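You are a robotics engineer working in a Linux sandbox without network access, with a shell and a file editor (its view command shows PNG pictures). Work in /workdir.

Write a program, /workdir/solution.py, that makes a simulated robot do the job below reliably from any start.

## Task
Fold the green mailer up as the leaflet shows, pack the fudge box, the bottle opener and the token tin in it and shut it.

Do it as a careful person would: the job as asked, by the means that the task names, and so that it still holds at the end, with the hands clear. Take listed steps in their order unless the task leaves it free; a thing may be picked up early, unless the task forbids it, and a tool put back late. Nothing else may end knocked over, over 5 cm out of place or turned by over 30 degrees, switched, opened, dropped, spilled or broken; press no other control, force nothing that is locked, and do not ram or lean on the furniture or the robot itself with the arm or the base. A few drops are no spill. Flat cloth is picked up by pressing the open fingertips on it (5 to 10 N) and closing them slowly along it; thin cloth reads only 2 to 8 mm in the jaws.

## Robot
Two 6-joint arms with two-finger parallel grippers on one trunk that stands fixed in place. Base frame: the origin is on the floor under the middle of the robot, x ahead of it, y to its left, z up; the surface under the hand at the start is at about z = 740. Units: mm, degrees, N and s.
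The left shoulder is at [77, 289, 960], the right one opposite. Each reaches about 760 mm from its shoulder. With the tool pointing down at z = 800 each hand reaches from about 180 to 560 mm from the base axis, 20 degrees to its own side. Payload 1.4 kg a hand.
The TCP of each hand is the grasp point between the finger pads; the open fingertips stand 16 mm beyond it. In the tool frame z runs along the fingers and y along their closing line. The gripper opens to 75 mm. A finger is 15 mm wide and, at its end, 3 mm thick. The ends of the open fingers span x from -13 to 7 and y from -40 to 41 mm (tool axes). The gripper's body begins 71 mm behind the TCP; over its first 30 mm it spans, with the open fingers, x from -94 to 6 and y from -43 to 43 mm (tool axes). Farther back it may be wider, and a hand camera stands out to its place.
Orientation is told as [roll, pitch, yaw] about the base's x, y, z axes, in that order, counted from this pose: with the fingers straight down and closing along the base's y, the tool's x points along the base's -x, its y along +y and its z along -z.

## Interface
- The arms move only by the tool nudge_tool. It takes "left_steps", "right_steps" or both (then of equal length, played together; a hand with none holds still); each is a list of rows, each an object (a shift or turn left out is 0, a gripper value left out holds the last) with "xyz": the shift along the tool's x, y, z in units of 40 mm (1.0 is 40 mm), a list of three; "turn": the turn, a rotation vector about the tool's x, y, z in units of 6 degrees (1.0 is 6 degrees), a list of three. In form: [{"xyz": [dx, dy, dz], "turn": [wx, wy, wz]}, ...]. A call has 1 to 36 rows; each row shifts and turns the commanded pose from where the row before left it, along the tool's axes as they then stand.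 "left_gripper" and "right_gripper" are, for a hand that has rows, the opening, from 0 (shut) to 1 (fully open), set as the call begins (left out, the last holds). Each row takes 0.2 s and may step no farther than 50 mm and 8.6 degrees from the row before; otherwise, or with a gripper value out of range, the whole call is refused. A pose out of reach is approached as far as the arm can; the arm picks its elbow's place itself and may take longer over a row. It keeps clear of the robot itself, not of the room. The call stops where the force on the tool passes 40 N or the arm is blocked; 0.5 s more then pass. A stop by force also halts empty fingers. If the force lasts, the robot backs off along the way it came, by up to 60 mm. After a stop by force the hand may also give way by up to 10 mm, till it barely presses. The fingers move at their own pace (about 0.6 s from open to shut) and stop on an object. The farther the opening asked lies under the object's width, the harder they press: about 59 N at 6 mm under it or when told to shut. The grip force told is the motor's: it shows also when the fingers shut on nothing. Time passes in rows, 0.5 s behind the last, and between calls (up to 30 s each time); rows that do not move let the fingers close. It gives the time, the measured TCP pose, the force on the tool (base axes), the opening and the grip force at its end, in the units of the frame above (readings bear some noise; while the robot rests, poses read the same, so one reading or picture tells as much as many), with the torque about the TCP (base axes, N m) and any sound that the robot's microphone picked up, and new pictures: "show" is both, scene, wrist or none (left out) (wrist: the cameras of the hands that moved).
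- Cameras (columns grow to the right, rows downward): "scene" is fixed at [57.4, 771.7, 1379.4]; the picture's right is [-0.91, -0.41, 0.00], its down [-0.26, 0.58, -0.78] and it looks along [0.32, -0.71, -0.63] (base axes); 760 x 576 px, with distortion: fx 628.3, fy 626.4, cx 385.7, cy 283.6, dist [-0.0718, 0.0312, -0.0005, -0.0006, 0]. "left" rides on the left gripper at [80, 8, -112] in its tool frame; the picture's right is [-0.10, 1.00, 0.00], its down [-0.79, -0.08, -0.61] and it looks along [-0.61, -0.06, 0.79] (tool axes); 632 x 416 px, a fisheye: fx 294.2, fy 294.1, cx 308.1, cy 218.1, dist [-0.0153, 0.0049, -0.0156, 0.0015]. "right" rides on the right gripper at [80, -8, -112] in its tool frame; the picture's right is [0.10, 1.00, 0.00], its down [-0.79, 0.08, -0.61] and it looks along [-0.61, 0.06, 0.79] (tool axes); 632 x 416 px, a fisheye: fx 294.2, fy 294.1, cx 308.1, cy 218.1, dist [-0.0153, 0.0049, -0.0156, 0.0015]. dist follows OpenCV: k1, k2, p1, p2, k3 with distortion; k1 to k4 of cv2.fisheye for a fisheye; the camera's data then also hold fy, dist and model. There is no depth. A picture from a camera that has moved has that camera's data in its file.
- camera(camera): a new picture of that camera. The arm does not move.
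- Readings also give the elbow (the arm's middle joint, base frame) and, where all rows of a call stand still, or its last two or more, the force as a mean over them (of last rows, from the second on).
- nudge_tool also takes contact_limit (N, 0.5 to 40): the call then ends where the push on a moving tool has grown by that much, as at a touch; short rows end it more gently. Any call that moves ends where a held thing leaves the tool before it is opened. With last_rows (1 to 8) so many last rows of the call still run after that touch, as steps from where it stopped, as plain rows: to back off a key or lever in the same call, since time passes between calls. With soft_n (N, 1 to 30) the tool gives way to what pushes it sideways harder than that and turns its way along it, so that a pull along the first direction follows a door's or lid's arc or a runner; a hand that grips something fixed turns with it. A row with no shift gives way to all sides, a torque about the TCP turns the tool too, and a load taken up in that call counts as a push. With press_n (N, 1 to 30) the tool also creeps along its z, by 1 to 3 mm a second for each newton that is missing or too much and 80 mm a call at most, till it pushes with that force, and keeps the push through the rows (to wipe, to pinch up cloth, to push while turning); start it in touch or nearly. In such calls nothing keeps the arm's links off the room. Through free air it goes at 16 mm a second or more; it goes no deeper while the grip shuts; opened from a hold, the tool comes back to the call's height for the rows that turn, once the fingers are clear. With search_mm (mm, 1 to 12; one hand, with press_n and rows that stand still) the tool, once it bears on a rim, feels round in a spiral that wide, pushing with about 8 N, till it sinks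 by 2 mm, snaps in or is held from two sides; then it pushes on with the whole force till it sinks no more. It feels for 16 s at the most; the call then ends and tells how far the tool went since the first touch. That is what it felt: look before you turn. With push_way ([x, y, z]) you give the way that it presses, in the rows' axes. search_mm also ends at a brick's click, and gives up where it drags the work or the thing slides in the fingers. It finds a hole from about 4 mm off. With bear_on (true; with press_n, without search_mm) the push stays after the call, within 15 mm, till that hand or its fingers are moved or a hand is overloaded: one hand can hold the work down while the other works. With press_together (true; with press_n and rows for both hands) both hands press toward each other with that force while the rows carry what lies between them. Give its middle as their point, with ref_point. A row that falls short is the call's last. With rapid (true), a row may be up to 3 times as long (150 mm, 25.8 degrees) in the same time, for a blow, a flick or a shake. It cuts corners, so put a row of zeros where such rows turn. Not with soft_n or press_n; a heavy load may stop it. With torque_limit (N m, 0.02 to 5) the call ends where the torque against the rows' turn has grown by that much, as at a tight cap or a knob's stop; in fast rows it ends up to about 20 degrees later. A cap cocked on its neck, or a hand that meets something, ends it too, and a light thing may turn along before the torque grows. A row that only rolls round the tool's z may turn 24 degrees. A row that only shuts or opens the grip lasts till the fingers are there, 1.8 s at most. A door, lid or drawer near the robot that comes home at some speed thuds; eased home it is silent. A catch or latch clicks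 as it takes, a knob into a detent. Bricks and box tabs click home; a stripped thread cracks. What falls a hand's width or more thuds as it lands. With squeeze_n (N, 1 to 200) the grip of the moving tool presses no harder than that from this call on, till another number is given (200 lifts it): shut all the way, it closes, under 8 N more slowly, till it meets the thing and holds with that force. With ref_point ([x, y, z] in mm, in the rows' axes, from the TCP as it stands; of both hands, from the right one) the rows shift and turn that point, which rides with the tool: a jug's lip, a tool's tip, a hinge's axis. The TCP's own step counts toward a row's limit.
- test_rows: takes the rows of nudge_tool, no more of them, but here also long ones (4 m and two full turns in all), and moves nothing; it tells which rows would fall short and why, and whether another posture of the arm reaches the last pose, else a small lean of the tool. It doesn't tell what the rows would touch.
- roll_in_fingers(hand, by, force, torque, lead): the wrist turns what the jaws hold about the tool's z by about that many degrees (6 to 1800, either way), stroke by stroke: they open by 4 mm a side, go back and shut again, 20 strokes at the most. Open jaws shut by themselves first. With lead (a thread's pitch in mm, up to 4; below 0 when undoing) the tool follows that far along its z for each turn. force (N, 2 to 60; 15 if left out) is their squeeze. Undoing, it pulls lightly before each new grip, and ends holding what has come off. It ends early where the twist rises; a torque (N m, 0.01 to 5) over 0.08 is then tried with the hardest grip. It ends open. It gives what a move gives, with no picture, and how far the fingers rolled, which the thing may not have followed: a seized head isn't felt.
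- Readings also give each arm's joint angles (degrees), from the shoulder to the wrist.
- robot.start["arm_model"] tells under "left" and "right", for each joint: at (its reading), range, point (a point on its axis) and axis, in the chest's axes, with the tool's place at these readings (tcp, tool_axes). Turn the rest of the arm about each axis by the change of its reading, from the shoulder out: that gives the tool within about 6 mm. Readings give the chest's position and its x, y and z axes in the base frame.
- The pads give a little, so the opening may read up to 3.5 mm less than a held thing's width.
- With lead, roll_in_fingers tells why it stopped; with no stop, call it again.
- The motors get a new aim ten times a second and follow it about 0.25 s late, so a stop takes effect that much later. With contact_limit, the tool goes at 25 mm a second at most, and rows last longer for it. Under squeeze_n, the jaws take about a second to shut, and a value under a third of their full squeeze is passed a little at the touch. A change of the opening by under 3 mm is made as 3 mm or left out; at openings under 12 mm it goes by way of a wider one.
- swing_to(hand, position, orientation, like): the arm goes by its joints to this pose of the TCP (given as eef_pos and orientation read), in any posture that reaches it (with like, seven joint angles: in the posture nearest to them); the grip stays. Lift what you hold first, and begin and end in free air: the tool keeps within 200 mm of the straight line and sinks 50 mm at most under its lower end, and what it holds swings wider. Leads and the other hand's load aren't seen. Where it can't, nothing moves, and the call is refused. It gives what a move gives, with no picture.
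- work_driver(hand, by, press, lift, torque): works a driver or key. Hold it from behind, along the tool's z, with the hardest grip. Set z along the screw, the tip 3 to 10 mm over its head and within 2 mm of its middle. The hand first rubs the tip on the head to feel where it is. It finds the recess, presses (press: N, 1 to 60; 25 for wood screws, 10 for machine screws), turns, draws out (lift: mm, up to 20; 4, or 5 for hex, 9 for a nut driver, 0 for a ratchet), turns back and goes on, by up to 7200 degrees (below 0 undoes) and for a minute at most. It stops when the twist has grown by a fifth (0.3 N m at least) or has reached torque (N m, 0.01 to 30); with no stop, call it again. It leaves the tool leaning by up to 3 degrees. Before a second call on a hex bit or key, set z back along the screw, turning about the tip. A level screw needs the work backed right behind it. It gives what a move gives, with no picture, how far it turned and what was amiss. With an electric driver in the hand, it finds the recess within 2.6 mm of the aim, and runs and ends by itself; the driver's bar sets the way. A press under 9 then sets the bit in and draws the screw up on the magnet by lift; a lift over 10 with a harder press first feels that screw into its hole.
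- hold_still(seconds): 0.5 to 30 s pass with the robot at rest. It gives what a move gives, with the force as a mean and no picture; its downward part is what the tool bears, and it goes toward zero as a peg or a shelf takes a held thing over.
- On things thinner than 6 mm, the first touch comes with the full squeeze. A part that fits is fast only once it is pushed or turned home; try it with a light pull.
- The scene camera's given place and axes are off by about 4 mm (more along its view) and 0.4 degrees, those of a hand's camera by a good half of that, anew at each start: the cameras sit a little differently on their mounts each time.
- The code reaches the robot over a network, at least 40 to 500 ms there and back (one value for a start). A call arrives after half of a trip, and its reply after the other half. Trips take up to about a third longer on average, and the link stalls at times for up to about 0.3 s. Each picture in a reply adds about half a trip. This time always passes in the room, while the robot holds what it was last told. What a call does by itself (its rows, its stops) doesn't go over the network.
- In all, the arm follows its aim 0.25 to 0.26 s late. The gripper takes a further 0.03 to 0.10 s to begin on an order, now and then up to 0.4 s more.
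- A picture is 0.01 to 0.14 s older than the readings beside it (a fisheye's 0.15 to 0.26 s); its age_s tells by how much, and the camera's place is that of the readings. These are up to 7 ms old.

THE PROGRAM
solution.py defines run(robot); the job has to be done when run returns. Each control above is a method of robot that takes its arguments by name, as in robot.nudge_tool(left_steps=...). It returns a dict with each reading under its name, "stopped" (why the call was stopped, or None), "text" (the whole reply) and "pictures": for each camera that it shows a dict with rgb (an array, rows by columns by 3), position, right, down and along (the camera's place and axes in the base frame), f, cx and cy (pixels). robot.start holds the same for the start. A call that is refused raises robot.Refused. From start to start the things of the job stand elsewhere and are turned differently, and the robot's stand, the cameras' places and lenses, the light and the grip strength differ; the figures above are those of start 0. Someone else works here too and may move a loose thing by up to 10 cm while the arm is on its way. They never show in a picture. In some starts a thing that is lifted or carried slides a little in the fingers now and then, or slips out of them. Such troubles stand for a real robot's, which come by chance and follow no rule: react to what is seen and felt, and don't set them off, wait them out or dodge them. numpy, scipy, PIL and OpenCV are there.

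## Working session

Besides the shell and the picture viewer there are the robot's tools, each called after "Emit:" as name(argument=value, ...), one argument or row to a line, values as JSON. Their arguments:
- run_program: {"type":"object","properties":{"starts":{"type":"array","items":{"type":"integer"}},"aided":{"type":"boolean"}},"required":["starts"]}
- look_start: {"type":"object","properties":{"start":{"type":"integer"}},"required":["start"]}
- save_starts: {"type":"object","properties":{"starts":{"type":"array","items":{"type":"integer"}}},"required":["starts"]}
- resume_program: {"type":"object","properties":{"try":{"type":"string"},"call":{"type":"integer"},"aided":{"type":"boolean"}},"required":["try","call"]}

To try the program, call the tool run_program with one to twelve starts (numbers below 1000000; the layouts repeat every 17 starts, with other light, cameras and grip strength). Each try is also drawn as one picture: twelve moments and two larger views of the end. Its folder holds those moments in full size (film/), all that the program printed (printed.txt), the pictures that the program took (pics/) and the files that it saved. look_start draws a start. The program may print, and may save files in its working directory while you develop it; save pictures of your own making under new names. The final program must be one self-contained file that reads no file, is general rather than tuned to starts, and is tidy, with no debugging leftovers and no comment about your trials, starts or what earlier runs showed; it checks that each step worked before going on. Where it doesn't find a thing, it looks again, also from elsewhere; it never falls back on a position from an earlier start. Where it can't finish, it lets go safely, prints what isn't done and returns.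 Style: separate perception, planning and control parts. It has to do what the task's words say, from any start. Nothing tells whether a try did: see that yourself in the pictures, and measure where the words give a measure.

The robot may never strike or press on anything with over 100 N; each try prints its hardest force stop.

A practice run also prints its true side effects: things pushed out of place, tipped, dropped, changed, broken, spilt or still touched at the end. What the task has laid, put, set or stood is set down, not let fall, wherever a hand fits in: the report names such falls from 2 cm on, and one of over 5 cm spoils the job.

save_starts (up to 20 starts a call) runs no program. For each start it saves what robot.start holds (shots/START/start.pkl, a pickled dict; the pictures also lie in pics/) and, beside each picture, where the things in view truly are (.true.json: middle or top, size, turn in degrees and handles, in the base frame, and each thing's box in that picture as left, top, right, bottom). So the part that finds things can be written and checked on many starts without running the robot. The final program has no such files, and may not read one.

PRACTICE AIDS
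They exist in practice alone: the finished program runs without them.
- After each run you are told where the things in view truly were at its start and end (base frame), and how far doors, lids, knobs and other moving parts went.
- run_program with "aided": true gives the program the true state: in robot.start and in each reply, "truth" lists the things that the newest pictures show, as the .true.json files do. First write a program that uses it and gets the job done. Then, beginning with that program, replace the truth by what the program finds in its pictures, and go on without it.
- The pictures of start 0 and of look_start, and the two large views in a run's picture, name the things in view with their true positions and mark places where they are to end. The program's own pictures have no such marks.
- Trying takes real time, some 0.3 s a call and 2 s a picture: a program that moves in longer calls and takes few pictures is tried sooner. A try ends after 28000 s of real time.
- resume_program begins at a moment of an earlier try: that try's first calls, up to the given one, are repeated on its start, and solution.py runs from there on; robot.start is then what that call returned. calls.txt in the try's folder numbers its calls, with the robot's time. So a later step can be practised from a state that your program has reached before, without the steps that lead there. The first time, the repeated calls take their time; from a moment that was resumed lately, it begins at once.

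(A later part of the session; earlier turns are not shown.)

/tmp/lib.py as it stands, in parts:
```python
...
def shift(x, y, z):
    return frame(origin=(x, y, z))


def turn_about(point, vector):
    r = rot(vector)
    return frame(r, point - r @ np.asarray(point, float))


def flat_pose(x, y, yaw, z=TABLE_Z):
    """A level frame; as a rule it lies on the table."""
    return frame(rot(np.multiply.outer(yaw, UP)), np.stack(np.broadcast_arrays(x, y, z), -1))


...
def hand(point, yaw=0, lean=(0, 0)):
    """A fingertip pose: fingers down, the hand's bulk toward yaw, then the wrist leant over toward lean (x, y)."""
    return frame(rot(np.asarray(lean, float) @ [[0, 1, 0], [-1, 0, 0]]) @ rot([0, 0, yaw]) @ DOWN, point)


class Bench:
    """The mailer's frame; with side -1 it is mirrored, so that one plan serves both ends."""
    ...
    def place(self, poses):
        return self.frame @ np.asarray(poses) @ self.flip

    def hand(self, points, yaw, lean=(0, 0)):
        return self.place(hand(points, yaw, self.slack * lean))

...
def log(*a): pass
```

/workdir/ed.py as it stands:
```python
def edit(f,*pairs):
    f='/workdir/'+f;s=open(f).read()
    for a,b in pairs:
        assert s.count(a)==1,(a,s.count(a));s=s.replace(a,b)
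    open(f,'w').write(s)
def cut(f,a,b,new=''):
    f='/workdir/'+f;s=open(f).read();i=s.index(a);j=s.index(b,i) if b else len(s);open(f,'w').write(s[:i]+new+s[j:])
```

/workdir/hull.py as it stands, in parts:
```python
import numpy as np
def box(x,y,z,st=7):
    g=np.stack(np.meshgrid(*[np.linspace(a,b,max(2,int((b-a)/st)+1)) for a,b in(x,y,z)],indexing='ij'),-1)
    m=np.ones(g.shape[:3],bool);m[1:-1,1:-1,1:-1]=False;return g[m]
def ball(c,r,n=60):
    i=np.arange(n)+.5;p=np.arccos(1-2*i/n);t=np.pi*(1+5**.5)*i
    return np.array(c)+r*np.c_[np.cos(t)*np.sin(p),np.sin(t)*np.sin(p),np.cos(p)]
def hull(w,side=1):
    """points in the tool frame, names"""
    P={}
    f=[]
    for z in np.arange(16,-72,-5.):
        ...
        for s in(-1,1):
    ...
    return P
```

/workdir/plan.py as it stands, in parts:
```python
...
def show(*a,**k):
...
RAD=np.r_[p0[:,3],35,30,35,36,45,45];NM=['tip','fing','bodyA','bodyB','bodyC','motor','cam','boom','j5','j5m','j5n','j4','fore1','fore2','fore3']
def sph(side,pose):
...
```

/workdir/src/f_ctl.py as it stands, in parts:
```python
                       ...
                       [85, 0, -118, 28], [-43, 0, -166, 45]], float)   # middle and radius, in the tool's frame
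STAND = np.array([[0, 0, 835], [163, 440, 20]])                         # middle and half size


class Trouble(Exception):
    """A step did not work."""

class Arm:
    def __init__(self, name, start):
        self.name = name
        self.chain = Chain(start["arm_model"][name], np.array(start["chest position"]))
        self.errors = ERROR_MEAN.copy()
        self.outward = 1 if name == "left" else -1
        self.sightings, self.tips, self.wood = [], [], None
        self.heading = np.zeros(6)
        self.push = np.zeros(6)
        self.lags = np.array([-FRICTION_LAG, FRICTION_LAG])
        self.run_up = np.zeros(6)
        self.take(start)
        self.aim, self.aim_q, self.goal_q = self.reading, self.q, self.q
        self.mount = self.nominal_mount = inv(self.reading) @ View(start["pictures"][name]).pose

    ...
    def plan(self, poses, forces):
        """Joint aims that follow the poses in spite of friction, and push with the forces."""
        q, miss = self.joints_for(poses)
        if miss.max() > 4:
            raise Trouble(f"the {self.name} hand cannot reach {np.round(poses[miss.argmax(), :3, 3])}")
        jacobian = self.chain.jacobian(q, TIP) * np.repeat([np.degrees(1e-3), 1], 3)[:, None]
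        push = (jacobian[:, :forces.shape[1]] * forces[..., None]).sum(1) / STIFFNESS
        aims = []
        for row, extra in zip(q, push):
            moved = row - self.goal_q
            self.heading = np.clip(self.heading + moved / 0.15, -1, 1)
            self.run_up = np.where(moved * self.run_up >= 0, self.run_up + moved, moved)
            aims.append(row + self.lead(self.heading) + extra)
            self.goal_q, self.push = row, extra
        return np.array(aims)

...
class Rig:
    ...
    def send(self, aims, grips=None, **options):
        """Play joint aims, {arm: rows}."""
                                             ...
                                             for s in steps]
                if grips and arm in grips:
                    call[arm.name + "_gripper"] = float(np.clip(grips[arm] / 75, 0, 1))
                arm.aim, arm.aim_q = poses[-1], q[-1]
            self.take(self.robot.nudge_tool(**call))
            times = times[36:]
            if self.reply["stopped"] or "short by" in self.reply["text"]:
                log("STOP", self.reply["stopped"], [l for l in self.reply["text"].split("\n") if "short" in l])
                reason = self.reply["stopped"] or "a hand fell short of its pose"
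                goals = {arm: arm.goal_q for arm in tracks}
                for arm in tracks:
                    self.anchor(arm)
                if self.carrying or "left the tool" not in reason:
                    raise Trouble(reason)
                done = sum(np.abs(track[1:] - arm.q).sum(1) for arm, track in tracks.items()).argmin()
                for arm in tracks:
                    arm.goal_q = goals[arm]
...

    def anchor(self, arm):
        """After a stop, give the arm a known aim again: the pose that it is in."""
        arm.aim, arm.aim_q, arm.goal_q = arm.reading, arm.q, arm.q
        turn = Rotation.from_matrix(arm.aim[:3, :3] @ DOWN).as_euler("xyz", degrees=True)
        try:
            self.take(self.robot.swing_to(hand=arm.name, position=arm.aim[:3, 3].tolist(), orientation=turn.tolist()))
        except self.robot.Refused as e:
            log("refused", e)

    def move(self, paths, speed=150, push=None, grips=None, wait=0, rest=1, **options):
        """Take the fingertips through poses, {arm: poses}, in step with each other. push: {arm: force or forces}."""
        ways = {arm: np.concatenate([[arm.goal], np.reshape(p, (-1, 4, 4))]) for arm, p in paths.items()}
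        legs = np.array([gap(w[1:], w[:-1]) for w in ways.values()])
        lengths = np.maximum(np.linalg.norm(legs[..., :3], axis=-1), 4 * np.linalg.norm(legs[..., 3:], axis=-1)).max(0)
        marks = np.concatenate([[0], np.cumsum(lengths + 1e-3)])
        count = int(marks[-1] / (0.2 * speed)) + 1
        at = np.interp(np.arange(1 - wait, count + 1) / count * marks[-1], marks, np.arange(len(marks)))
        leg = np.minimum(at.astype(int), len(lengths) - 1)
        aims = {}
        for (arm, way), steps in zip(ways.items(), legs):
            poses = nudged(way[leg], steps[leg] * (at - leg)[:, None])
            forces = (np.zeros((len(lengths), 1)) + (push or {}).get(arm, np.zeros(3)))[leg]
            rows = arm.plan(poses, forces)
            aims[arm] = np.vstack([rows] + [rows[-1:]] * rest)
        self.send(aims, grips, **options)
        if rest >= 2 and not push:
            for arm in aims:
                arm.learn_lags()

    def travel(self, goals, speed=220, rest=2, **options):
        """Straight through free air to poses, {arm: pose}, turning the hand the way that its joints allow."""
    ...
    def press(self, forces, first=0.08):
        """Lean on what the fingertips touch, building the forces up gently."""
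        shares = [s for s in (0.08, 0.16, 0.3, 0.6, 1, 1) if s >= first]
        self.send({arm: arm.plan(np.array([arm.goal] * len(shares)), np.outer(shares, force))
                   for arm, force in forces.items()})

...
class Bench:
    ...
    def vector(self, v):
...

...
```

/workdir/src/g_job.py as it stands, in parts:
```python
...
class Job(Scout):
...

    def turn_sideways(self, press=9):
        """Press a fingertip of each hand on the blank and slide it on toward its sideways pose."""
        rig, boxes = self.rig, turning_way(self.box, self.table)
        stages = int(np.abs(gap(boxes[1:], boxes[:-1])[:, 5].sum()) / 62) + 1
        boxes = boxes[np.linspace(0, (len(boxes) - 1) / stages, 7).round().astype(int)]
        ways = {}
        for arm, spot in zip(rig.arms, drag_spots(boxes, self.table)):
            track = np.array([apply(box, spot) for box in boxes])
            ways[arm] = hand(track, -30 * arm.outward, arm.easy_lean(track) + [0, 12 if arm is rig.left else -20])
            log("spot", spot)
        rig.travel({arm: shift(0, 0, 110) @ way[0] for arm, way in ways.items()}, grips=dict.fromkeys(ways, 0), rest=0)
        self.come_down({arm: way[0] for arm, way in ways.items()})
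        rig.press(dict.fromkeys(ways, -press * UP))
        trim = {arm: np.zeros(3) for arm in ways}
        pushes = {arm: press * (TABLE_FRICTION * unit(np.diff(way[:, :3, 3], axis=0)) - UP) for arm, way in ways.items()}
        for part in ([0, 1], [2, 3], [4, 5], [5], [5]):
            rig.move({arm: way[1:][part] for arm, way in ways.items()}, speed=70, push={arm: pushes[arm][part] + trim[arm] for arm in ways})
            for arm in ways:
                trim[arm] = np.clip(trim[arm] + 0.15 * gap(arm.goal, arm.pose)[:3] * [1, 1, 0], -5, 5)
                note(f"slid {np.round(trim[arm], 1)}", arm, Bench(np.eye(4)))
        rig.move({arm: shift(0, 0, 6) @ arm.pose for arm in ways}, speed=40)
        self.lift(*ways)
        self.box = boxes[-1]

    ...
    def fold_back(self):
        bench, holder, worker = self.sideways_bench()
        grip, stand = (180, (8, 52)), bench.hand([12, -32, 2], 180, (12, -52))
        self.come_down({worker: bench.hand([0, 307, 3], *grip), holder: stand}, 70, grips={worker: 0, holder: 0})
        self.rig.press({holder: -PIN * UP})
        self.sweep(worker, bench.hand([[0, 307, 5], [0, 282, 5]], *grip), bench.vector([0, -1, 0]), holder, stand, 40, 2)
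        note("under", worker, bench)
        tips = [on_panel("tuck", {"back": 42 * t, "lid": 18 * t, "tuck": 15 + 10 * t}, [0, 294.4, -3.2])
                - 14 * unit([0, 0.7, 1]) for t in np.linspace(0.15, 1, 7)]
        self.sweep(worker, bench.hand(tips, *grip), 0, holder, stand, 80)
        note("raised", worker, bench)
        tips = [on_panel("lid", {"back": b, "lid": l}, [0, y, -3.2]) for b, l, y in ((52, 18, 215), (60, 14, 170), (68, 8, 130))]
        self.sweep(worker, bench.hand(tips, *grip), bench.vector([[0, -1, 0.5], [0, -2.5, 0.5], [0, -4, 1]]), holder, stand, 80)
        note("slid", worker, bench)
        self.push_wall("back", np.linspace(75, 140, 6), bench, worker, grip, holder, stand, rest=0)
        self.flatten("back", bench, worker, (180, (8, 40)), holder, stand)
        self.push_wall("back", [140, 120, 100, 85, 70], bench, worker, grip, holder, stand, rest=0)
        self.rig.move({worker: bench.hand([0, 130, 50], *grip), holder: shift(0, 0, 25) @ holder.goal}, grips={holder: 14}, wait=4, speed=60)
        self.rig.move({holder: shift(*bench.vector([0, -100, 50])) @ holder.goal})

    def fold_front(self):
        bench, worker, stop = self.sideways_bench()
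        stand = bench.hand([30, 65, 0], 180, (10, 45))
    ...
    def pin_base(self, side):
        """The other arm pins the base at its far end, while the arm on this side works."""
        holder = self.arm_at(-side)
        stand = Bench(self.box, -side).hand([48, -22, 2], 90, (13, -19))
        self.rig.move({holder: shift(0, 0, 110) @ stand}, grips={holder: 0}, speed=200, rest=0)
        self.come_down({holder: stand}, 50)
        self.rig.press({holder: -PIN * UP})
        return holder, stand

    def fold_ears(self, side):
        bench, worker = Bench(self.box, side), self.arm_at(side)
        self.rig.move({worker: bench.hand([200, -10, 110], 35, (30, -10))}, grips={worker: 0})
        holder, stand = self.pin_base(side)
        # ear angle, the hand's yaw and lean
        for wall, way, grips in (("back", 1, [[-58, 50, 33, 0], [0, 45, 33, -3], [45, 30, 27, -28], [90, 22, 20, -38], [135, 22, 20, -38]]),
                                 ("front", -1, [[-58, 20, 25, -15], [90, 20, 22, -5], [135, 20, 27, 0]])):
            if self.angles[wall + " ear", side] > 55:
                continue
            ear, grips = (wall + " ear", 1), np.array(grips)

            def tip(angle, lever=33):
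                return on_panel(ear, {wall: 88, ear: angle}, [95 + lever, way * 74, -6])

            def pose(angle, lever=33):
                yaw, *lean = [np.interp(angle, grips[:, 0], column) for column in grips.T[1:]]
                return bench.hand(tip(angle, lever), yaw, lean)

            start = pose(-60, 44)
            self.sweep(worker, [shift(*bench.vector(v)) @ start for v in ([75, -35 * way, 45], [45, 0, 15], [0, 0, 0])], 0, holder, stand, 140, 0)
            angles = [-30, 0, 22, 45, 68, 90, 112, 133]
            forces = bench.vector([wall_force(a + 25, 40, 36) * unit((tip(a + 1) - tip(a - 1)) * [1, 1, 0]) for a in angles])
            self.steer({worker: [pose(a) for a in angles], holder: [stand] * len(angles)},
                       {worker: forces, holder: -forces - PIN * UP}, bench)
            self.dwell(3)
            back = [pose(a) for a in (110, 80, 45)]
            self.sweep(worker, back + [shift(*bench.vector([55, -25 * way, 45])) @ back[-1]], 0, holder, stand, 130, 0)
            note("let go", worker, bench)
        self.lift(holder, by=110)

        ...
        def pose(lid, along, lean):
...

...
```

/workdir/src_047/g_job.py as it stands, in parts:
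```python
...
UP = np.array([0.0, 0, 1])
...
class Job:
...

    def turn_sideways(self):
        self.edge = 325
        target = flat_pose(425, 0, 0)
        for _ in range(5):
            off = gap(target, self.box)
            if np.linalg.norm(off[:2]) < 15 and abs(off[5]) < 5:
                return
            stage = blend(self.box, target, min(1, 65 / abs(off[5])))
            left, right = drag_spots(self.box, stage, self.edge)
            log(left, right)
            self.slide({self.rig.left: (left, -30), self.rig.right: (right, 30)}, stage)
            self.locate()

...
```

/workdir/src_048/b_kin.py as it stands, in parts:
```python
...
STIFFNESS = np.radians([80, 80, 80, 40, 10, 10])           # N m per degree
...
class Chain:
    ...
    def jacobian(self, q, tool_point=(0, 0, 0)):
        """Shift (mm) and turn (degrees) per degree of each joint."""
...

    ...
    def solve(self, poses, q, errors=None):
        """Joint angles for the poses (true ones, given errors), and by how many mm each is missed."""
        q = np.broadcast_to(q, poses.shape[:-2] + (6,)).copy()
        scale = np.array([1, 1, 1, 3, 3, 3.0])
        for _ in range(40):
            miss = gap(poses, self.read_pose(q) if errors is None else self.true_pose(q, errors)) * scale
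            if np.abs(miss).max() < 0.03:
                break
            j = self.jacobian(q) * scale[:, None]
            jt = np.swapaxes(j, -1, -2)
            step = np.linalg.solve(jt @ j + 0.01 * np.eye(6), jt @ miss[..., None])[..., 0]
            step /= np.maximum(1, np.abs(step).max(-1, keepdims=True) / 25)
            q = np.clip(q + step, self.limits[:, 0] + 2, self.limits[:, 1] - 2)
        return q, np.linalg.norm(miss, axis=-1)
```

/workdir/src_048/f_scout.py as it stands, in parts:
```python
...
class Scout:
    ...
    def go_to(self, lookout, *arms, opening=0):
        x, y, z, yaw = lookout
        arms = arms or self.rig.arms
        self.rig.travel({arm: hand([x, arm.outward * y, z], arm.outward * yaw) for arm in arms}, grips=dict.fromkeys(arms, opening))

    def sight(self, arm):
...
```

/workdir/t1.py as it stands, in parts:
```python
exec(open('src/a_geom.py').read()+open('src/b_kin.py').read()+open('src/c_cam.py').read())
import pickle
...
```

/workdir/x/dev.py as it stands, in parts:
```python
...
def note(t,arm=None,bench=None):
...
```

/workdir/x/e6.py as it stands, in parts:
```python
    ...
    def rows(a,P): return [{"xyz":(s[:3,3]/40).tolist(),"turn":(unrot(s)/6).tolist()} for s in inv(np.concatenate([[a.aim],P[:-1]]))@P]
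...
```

```bash
cd /workdir; cat > /tmp/w.py <<'E'
import sys;sys.path.insert(0,'/workdir')
from plan import *
def ap3(L,R):
    d=np.linalg.norm(sph(-1,L)[:,None]-sph(1,R),axis=-1)-RAD[:,None]-RAD;o=np.argsort(d.ravel())[:3]
    return ' '.join(f'{d.ravel()[k]:.0f}:{NM[k//15]}-{NM[k%15]}' for k in o)
for X in (412,430):
  box=flat_pose(X,8,-90.5);side=-1;bench=Bench(box,side)
  def straddle(width, tilt, height, out=0,ly=-16,yaw=90):
    toe = np.array([100.5 + out, -20, height])
    return bench.place(turn_about(toe, [0, tilt, 0]) @ hand(toe - [width / 2, 0, 0], yaw, (0, ly)))
  for hy,hl,hp in ((90,(13,-16),(48,-22)),(90,(13,-19),(48,-22)),(90,(16,-16),(44,-22)),(90,(13,-30),(48,-10)),(60,(13,-19),(48,-22)),(120,(13,-19),(48,-22)),(180,(20,-15),(52,-15)),(180,(28,-15),(45,-15))):
    stand=Bench(box,-side).hand([*hp,2],hy,hl)
    A={'back':88,'front':88,'lid':-3,'tuck':18,('outer',1):90,('top',1):80,('inner',1):100}
    print(X,hy,hl,hp,'|',ap3(shift(0,4,0)@straddle(47,0,33)@shift(0,0,0),stand),'|',ap3(straddle(28,-3,16),stand),'|',show(1,stand,box,A,names=('lid','tuck',('wing',1),('inner',1),('top',1),'front','back')))
E
python3 /tmp/w.py
```

```text
412 90 (13, -16) (48, -22) | 35:j5m-j5m 45:bodyB-bodyB 65:bodyB-j5m | 27:j5m-j5m 42:bodyB-bodyB 70:j5-j5m | 6:finger-inner j3:65
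412 90 (13, -19) (48, -22) | 36:j5m-j5m 45:bodyB-bodyB 65:bodyB-j5m | 28:j5m-j5m 42:bodyB-bodyB 66:j5-j5m | 6:finger-top j3:62
412 90 (16, -16) (44, -22) | 42:j5m-j5m 47:bodyB-bodyB 71:bodyB-j5m | 33:j5m-j5m 43:bodyB-bodyB 73:bodyB-bodyC | 6:finger-inner j3:64
412 90 (13, -30) (48, -10) | 44:j5m-j5m 47:bodyB-bodyB 66:bodyB-j5m | 37:j5m-j5m 43:bodyB-bodyB 62:j5-j5m | 1:body-top j3:54
412 60 (13, -19) (48, -22) | 60:j5m-j5m 70:bodyB-bodyB 80:cam-cam | 51:j5m-j5m 66:bodyB-bodyB 78:cam-cam | 0:finger-inner j6:55
412 120 (13, -19) (48, -22) | 14:j5m-j5m 32:bodyB-bodyB 37:bodyB-bodyC | 6:j5m-j5m 27:bodyB-bodyB 35:bodyB-bodyC | 0:finger-front j3:64
412 180 (20, -15) (52, -15) | 25:j5m-j5m 29:bodyB-bodyC 45:bodyB-bodyA | 18:j5m-j5m 25:bodyB-bodyC 42:bodyB-bodyA | 6:finger-front j3:59
412 180 (28, -15) (45, -15) | 36:bodyB-bodyC 45:j5m-j5m 53:bodyB-bodyA | 34:bodyB-bodyC 37:j5m-j5m 50:bodyB-bodyA | 3:finger-inner j3:54
430 90 (13, -16) (48, -22) | 38:j5m-j5m 45:bodyB-bodyB 67:bodyB-j5m | 30:j5m-j5m 42:bodyB-bodyB 71:bodyB-bodyC | 6:finger-inner j3:70
430 90 (13, -19) (48, -22) | 38:j5m-j5m 45:bodyB-bodyB 66:bodyB-j5m | 30:j5m-j5m 42:bodyB-bodyB 68:j5-j5m | 6:finger-inner j3:66
430 90 (16, -16) (44, -22) | 44:j5m-j5m 47:bodyB-bodyB 72:bodyB-j5m | 36:j5m-j5m 43:bodyB-bodyB 73:bodyB-bodyC | 6:finger-inner j3:68
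430 90 (13, -30) (48, -10) | 46:j5m-j5m 47:bodyB-bodyB 67:bodyB-j5m | 39:j5m-j5m 43:bodyB-bodyB 64:j5-j5m | 1:body-top j3:57
430 60 (13, -19) (48, -22) | 62:j5m-j5m 70:bodyB-bodyB 81:cam-cam | 54:j5m-j5m 66:bodyB-bodyB 78:cam-cam | 0:finger-inner j6:56
430 120 (13, -19) (48, -22) | 17:j5m-j5m 32:bodyB-bodyB 37:bodyB-bodyC | 9:j5m-j5m 28:bodyB-bodyB 35:bodyB-bodyC | 0:finger-front j3:69
430 180 (20, -15) (52, -15) | 28:j5m-j5m 29:bodyB-bodyC 45:bodyB-bodyA | 20:j5m-j5m 25:bodyB-bodyC 42:bodyB-bodyA | 6:finger-front j3:63
430 180 (28, -15) (45, -15) | 37:bodyB-bodyC 47:j5m-j5m 53:bodyB-bodyA | 34:bodyB-bodyC 40:j5m-j5m 50:bodyB-bodyA | 3:finger-inner j3:58
```

```bash
cd /workdir; grep -c "leant" runs/03*/log.txt | grep -v ":0"; grep -h "leant" runs/03*/log.txt | cut -c1-100 | head; python3 - <<'E'
s=open('/tmp/w.py').read()
s=s.replace("for X in (412,430):","for X in (412,):").replace("((90,(13,-16),(48,-22)),(90,(13,-19),(48,-22)),(90,(16,-16),(44,-22)),(90,(13,-30),(48,-10)),(60,(13,-19),(48,-22)),(120,(13,-19),(48,-22)),(180,(20,-15),(52,-15)),(180,(28,-15),(45,-15)))","[(y,l,p) for y in (80,72) for l,p in (((13,-19),(45,-20)),((13,-19),(41,-20)),((16,-19),(40,-20)),((10,-19),(45,-20)))]")
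open('/tmp/w.py','w').write(s)
E
python3 /tmp/w.py
```

```text
412 80 (13, -19) (45, -20) | 41:j5m-j5m 50:bodyB-bodyB 68:bodyB-j5m | 32:j5m-j5m 47:bodyB-bodyB 71:j5-j5m | 2:finger-inner j3:61
412 80 (13, -19) (41, -20) | 36:j5m-j5m 46:bodyB-bodyB 64:bodyB-j5m | 28:j5m-j5m 43:bodyB-bodyB 67:j5-j5m | 5:finger-inner j3:62
412 80 (16, -19) (40, -20) | 46:j5m-j5m 51:bodyB-bodyB 72:bodyB-j5m | 38:j5m-j5m 47:bodyB-bodyB 76:bodyB-fing | 2:finger-inner j3:60
412 80 (10, -19) (45, -20) | 30:j5m-j5m 44:bodyB-bodyB 59:bodyB-j5m | 22:j5m-j5m 41:bodyB-bodyB 61:j5-j5m | 6:finger-top j3:64
412 72 (13, -19) (45, -20) | 47:j5m-j5m 56:bodyB-bodyB 72:bodyB-j5m | 39:j5m-j5m 53:bodyB-bodyB 77:j5-j5m | 1:finger-top j3:60
412 72 (13, -19) (41, -20) | 43:j5m-j5m 53:bodyB-bodyB 68:bodyB-j5m | 34:j5m-j5m 49:bodyB-bodyB 73:j5-j5m | 0:finger-inner j3:61
412 72 (16, -19) (40, -20) | 52:j5m-j5m 57:bodyB-bodyB 76:bodyB-j5m | 44:j5m-j5m 54:bodyB-bodyB 80:bodyB-fing | 1:finger-top j3:59
412 72 (10, -19) (45, -20) | 37:j5m-j5m 51:bodyB-bodyB 63:bodyB-j5m | 28:j5m-j5m 47:bodyB-bodyB 67:j5-j5m | 1:finger-inner j3:62
```

```bash
cd /workdir; python3 - <<'E'
s=open('/tmp/w.py').read()
s=s.replace("[(y,l,p) for y in (80,72) for l,p in (((13,-19),(45,-20)),((13,-19),(41,-20)),((16,-19),(40,-20)),((10,-19),(45,-20)))]","[(y,l,p) for y in (90,86) for l,p in (((15,-24),(46,-18)),((17,-22),(42,-20)),((20,-20),(38,-20)),((24,-20),(32,-20)),((30,-20),(20,-20)))]")
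open('/tmp/w.py','w').write(s)
E
python3 /tmp/w.py
```

```text
412 90 (15, -24) (46, -18) | 43:j5m-j5m 48:bodyB-bodyB 69:bodyB-j5m | 36:j5m-j5m 45:bodyB-bodyB 68:j5-j5m | 4:body-top j3:56
412 90 (17, -22) (42, -20) | 45:j5m-j5m 47:bodyB-bodyB 71:bodyB-j5m | 37:j5m-j5m 44:bodyB-bodyB 71:bodyB-bodyC | 3:body-top j3:57
412 90 (20, -20) (38, -20) | 49:bodyB-bodyB 50:j5m-j5m 76:bodyB-j5m | 42:j5m-j5m 45:bodyB-bodyB 73:bodyB-bodyC | 2:body-top j3:58
412 90 (24, -20) (32, -20) | 51:bodyB-bodyB 58:j5m-j5m 78:bodyB-bodyC | 47:bodyB-bodyB 50:j5m-j5m 72:bodyB-fing | 1:body-inner j3:56
412 90 (30, -20) (20, -20) | 50:bodyB-bodyB 66:j5m-j5m 77:fing-bodyB | 46:bodyB-bodyB 57:j5m-j5m 68:bodyB-fing | 1:body-inner j3:55
412 86 (15, -24) (46, -18) | 47:j5m-j5m 51:bodyB-bodyB 71:bodyB-j5m | 39:j5m-j5m 47:bodyB-bodyB 72:j5-j5m | 4:body-top j3:56
412 86 (17, -22) (42, -20) | 48:j5m-j5m 50:bodyB-bodyB 73:bodyB-j5m | 40:j5m-j5m 47:bodyB-bodyB 75:j5-j5m | 3:body-top j3:57
412 86 (20, -20) (38, -20) | 52:bodyB-bodyB 53:j5m-j5m 78:bodyB-j5m | 45:j5m-j5m 48:bodyB-bodyB 76:bodyB-fing | 1:body-top j3:57
412 86 (24, -20) (32, -20) | 53:bodyB-bodyB 61:j5m-j5m 81:fing-bodyB | 50:bodyB-bodyB 53:j5m-j5m 74:bodyB-fing | 0:body-inner j3:56
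412 86 (30, -20) (20, -20) | 53:bodyB-bodyB 69:j5m-j5m 80:fing-bodyB | 49:bodyB-bodyB 60:j5m-j5m 70:bodyB-fing | 1:body-top j3:54
```

```bash
cd /workdir; for s in 55 60; do ./lg2 049_start$s "M,back,lid,tuck" | sed -n '/== 04/,/== 05/p' | sed 's/[LR] back ear=[-0-9.]*//g;s/[LR] lid wing=[-0-9.]*//g' | cut -c1-190; done; ./lg2 049_start60 "M,back,front" | sed -n '/== 05/,/== 06/p' | sed 's/[LR] \(back\|front\) ear=[-0-9.]*//g' | cut -c1-160
```

```text
== 04 raise the back wall 232.1
241.8 under [2.3 280.2 3.8] lag [-2.3 1.8 1.2] w 0 F [5 22] M=[375 -7 741 4 0]
245.6 raised [-0.7 167.2 185.3] lag [0.8 -2.6 3.1] w 0 F [3 23] back=44.7 lid=13.6 tuck flap=33.2
248.2 slid [6 85.7 78.9] lag [-6 3.2 -12.5] w 0 F [8 20] back=55.1 lid=63.2 tuck flap=23.2
250 pushed [5.2 0.4 63.7] lag [-5.2 21.7 -25.6] w 0 F [10 23] back=129.7 lid=22.3 tuck flap=10.8
251.6 drive 0 0 [5.4 -7.2 56.6] lag [-5.4 23 -24.4] w 0 F [10 21]   back=140.3 lid=7.7 tuck flap=11.2
252.7 drive 2.6 -0.5 [5.5 -10.1 50.5] lag [-5.5 22.9 -23] w 0 F [22 22]   back=146.1 tuck flap=13.9
253.6 drive 6.1 -1.1 [5.6 -13.1 42.2] lag [-5.6 23.4 -19.7] w 0 F [27 22]   back=154.9 lid=-14.2 tuck flap=14.3
254.6 drive 9 -1.7 [5.8 -14.3 36.8] lag [-5.8 24.6 -14.3] w 0 F [25 22]   back=161.1 lid=-23.6
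255.6 drive 9 -2.2 [5.6 -14.2 36.7] lag [-5.6 24.5 -14.2] w 0 F [25 22]   back=161.2 lid=-23.7
256.6 drive 9 -2.8 [5.5 -14.1 36.7] lag [-5.5 24.4 -14.2] w 0 F [24 23]  
259.3 pushed [-0.7 80.7 45.8] lag [0.7 0.3 2.8] w 0 F [1 21]  M=[375 -6 741 4 0]  back=92.9
fit 0.01 [380 464]
266.7 SEEN [365.6 -4.6] 4.3 back:94 lid:-4 tuck:22 Lbe:-41 Rbe:-40 cpu 0.5
   ERR [-1 0.3 0.5] {'lid': [-4 -1] 'tuck': [22 17]}
== 05 raise the front wall 266.7
== 04 raise the back wall 314.8
324.8 under [-0.3 280.4 5] lag [0.3 1.6 -0] w 0 F [7 24] M=[422 -5 741 -3 0] tuck flap=22.1
328.6 raised [-4.6 169.6 188.1] lag [4.6 -5 0.3] w 0 F [7 23] back=45.1 lid=13 tuck flap=31.8
331.3 slid [1.2 87.8 75.6] lag [-1.2 1.1 -9.2] w 0 F [5 25] M=[423 -4 741 -3 0] back=63.9 lid=38.2 tuck flap=23.2
333.1 pushed [2.4 13.3 48.3] lag [-2.4 8.8 -10.2] w 0 F [11 24]   back=136.8 lid=8.6 tuck flap=21.5
334.7 drive 0 0 [1.6 8 42.6] lag [-1.6 7.8 -10.5] w 0 F [11 24]   back=144 lid=-1.9 tuck flap=20.8
335.7 drive 1.6 -0.2 [3 5.3 36] lag [-3 7.5 -8.5] w 0 F [20 25]   back=148.8 lid=-8.9 tuck flap=19.1
336.7 drive 3.1 -0.5 [2.1 0.5 24.4] lag [-2.1 9.8 -1.8] w 0 F [18 24]   back=160.4 lid=-26.2 tuck flap=18.1
337.7 drive 2.2 -0.7 [2 0.4 24] lag [-2 9.9 -1.4] w 0 F [19 24]   back=160.8 lid=-26.8 tuck flap=18.0
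338.7 drive 1.1 -0.9 [1.7 0.4 24.1] lag [-1.7 9.9 -1.5] w 0 F [19 25]   back=160.9 lid=-26.9 tuck flap=17.9
339.7 drive 0.1 -1 [1.8 0.6 24.2] lag [-1.8 9.7 -1.7] w 0 F [18 25]  
342.1 pushed [-3.2 83.6 49.4] lag [3.2 -2.6 -0.8] w 0 F [2 24]   back=93.8
fit 0.01 [392 457]
349.6 SEEN [420.2 -27.9] -3.5 back:88 lid:2 tuck:21 Lbe:-40 Rbe:-40 cpu 0.5
   ERR [-0.4 -0 -0.2] {}
== 05 raise the front wall 349.6
== 05 raise the front wall 349.6
357.8 drive 0 0 [32.6 -107.2 16.5] lag [-2.6 -10.8 -5.6] w 0 F [27 6]  M=[420 -22 742 -5 0] back=89 front=25.5
359 drive -1.6 -0.3 [33.7 -105.7 26.4] lag [-3.7 -2.3 -1.4] w 0 F [27 5] M=[419 -22 744 -5 2] front=30.9
360.4 drive -2 -0.6 [36 -97 39.4] lag [-6 14 -0.4] w 0 F [26 11] M=[418 -23 744 -6 2] front=44.8
361.9 drive 0.1 -1.2 [34.5 -43.7 52.4] lag [-4.6 -5.4 -4.5] w 0 F [27 9] M=[418 -23 742 -7 0] front=99.8
363.9 drive -0.5 -1.7 [34.9 -23.4 42.3] lag [-4.9 -3.6 -0.3] w 0 F [28 4] M=[416 -24 742 -8 0] front=126.1
365.3 drive -0.9 -2.2 [33.9 -17 36.9] lag [-3.9 -3 -1.9] w 0 F [29 8]   front=136.9
366.3 drive 0 0 [35.6 -14.4 33.4] lag [-5.6 -1.4 -1.2] w 0 F [27 18]  M=[416 -24 741 -8 0]  front=141.0
367.3 drive 0.1 -0.6 [34.7 -12.4 30.5] lag [-4.7 -0.4 -3] w 0 F [26 23]   front=144.7
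368.3 drive 1 -1 [34.1 -11.3 28.4] lag [-4.1 1 -5.9] w 0 F [26 30]   front=147.7
369.3 drive 3.4 -1.4 [33.9 -10.2 26.6] lag [-3.9 -0.1 -4.1] w 0 F [27 30]   front=150.2
370.3 drive 4.8 -1.8 [34 -9.4 25.3] lag [-4 -0.9 -2.8] w 0 F [28 30]   front=152.2
371.3 drive 5.7 -2.2 [33.9 -8.3 23.4] lag [-3.9 -2.1 -0.9] w 0 F [28 28]   front=155.2
373.3 pushed [30.8 -81.2 46.9] lag [-0.8 0.1 1.7] w 0 F [25 5]  M=[420 -23 741 -5 0]  back=88.8 front=88.4
fit 0.02 [397 451]
378.7 SEEN [422.2 -19.7] -5.1 front:90 Lfe:-29 Rfe:-23 cpu 0.5
   ERR [-0.3 0.2 -0.8] {'Lfe': [-29 -25]}
== 06 turn the mailer 378.7
```

```bash
cd /workdir; python3 - <<'E'
from ed import *
edit('src/b_kin.py',
('''        """Joint angles for the poses (true ones, given errors), and by how many mm each is missed."""
        q = np.broadcast_to(q, poses.shape[:-2] + (6,)).copy()
        scale = np.array([1, 1, 1, 3, 3, 3.0])
''','''        """Joint angles for the poses (true ones, given errors), and by how much each is missed; the place counts most."""
        q = np.broadcast_to(q, poses.shape[:-2] + (6,)).copy()
        scale = np.repeat([1, 0.6], 3)
        low, high = self.limits[:, 0] + 2, self.limits[:, 1] - 2
'''),
('if np.abs(miss).max() < 0.03:','if np.abs(miss).max() < 0.01:'),
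('''            jt = np.swapaxes(j, -1, -2)
            step = np.linalg.solve(jt @ j + 0.01 * np.eye(6), jt @ miss[..., None])[..., 0]
''','''            pull = miss[..., None, :] @ j
            j = j * ~((q[..., None, :] <= low) & (pull < 0) | (q[..., None, :] >= high) & (pull > 0))
            jt = np.swapaxes(j, -1, -2)
            step = np.linalg.solve(jt @ j + 0.002 * np.eye(6), jt @ miss[..., None])[..., 0]
'''),
('q = np.clip(q + step, self.limits[:, 0] + 2, self.limits[:, 1] - 2)','q = np.clip(q + step, low, high)'))
edit('src/f_ctl.py',
('''        self.push = np.zeros(6)
        self.lags''','''        self.push = np.zeros(6)   # the force and torque that the present aim is meant to give
        self.lags'''),
('''        push = (jacobian[:, :forces.shape[1]] * forces[..., None]).sum(1) / STIFFNESS
        aims = []
        for row, extra in zip(q, push):
''','''        aims = []
        for row, extra in zip(q, (jacobian * forces[..., None]).sum(1) / STIFFNESS):
'''),
('''            self.goal_q, self.push = row, extra
        return''','''            self.goal_q = row
        self.push = forces[-1]
        return'''),
('if miss.max() > 4:','if miss.max() > 5:'),
('''class Arm:
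''','''def wrenches(forces):
    """Forces, with a torque of zero where none is given."""
    forces = np.atleast_2d(forces)
    return np.pad(forces, ((0, 0), (0, 6 - forces.shape[1])))


class Arm:
'''),
('''        count = int(marks[-1] / (0.2 * speed)) + 1
''','''        pushes = {arm: wrenches((push or {}).get(arm, np.zeros(3))) + np.zeros((len(lengths), 1)) for arm in ways}
        ramp = int(max(np.linalg.norm((pushes[arm][0] - arm.push)[:3]) for arm in ways) / FORCE_STEP)
        count, wait = int(marks[-1] / (0.2 * speed)) + 1, max(wait, ramp)
'''),
('''            forces = (np.zeros((len(lengths), 1)) + (push or {}).get(arm, np.zeros(3)))[leg]
''','''            forces = pushes[arm][leg]
            forces[:ramp] = np.linspace(arm.push, forces[0], ramp + 2)[1:-1]
'''),
('np.outer(shares, force))','arm.push + np.outer(shares, wrenches(force) - arm.push))'),
('''# middle and half size
''','''# middle and half size
FORCE_STEP = 7.0   # a push changes by no more than this from row to row
'''),
('''arm.aim, arm.aim_q, arm.goal_q = arm.reading, arm.q, arm.q
''','''arm.aim, arm.aim_q, arm.goal_q, arm.push = arm.reading, arm.q, arm.q, np.zeros(6)
'''))
cut('src/f_ctl.py','''                reason = self.reply["stopped"] or''','    def anchor(','''                return self.recover(tracks, grips, options)

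    def recover(self, tracks, grips, options):
        """A stop cancels the aims of both arms. Fingers that merely slid off the card go on; all else is trouble."""
        reason = self.reply["stopped"] or "a hand fell short of its pose"
        done = sum(np.abs(track[1:] - arm.q).sum(1) for arm, track in tracks.items()).argmin()
        rest = {arm: tracks[arm][1 + done:] if arm in tracks else arm.aim_q[None] for arm in self.arms}
        wishes = {arm: (arm.goal_q, arm.push) for arm in self.arms}
        for arm in self.arms:
            self.anchor(arm)
        if self.carrying or "left the tool" not in reason:
            raise Trouble(reason)
        for arm in self.arms:
            arm.goal_q, arm.push = wishes[arm]
        self.send({arm: np.vstack([np.linspace(arm.q, rows[0], 3, endpoint=False), rows]) for arm, rows in rest.items()}, grips, **options)

''')
edit('src/f_scout.py',
('''        self.rig.travel({arm: hand([x, arm.outward * y, z], arm.outward * yaw) for arm in arms}, grips=dict.fromkeys(arms, opening))
''','''        goals = {arm: hand([x, arm.outward * y, z], arm.outward * yaw) for arm in arms}
        self.rig.travel(goals, grips=dict.fromkeys(arms, opening))
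        for arm in arms:
            if np.abs(arm.aim_q - arm.q).max() > 3:
                log("ASTRAY", arm.name, arm.aim_q - arm.q)
                self.rig.anchor(arm)
                self.rig.travel({arm: goals[arm]})
'''))
edit('src/g_job.py',
('def turn_sideways(self, press=9):','def turn_sideways(self):'),
('''        rig.press(dict.fromkeys(ways, -press * UP))
''','''        reach = {arm: np.linalg.norm(way[-1, :3, 3] - way[0, :3, 3]) for arm, way in ways.items()}
        press = {arm: 5 + 8 * reach[arm] / max(reach.values()) for arm in ways}   # the pivot rubs less if it is pressed lightly
        rig.press({arm: -press[arm] * UP for arm in ways})
'''),
('pushes = {arm: press * (TABLE','pushes = {arm: press[arm] * (TABLE'),
('holder: stand}, 70, grips={worker: 0, holder: 0})','holder: stand}, 50, grips={worker: 0, holder: 0})'),
('''wait=4, speed=60)
        self.rig.move({holder: shift(*bench.vector([0, -100, 50])) @ holder.goal})
''','''wait=4, speed=60)
        note("holder up", holder, bench)
        self.rig.move({holder: shift(*bench.vector([0, -100, 50])) @ holder.goal})
        note("holder off", holder, bench)
'''),
('hand([48, -22, 2], 90, (13, -19))','hand([46, -20, 2], 86, (14, -21))'),
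('''for v in ([75, -35 * way, 45], [45, 0, 15], [0, 0, 0])], 0, holder, stand, 140, 0)
''','''for v in around], 0, holder, stand, 140, 0)
            note("behind", worker, bench)
'''),
('''            start = pose(-60, 44)
''','''            start, around = pose(-60, 44), np.array([[75, -35, 45], [52, 16, 15], [12, 16, 0], [0, 3, 0]]) * [1, way, 1]
'''))
E
grep -n "\.plan(" src/*.py; ./mk -16 0 99 | cut -c1-200 | head -12
```

```text
src/f_ctl.py:214:            rows = arm.plan(poses, forces)
src/f_ctl.py:234:        self.send({arm: arm.plan(np.array([arm.goal] * len(shares)), arm.push + np.outer(shares, wrenches(force) - arm.push))
done 813
dry ok 385 calls 814 s
turn_square:move({arm: way}, speed=120, rest=2) => right lid:cam=0 tuck:cam=4 ('wing', -1):cam=1
fold_ears:sweep(worker, [shift(*bench.vector(v)) @ start f => left ('wing', -1):cam=7
fold_ears:steer({worker: [pose(a) for a in angles], holder => left ('wing', -1):body=6 | right ('wing', 1):body=6
put_in:move({arm: box @ shift(0, 0, -1) @ place @ grip} => left lid:finger=9 | right lid:finger=8
put_in:move({arm: box @ above @ grip}, grips={arm: arm. => left lid:finger=6 | right lid:finger=7
crease_lid:move({arm: pose(*stage)}, push={arm: -max(0, sta => right tuck:finger=5 | right tuck:finger=0
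go:move({arm: [hold(arm, *stage) for stage in stage => left lid:finger=1 tuck:finger=0 ('wing', -1):finger=8 | right lid:finger=1 tuck:finger=0 ('wing', 1):finger=8
fold_wings:move({arm: arm.goal @ shift(0, 0, -36) for arm i => left tuck:finger=0 | right lid:finger=8 tuck:finger=0
tuck_in:move({stop: [shift(*bench.vector([x, 12, 0])) @  => right lid:finger=9
tuck_in:move({stop: stand, worker: by_tip(lid, tuck)}, s => right lid:finger=1
```

```bash
cd /workdir
./dryall 10 11 5 8 | grep -E "^##|stand [-0-9]|fail|dry ok|leaflet|Error"
```

```text
## 10 tin [434, -384] ;fudge [422, 492] ;opener [386, -264] ; turns 2
dry ok 386 calls 823 s
## 11 fudge [422, 492] ;opener [386, -420] ;tin [458, -384] ; turns 2
## 5 fudge [386, 492] ;opener [434, -420] ;tin [362, -384] ; turns 2
## 8 fudge [374, 492] ;tin [338, -384] ; turns 1
```

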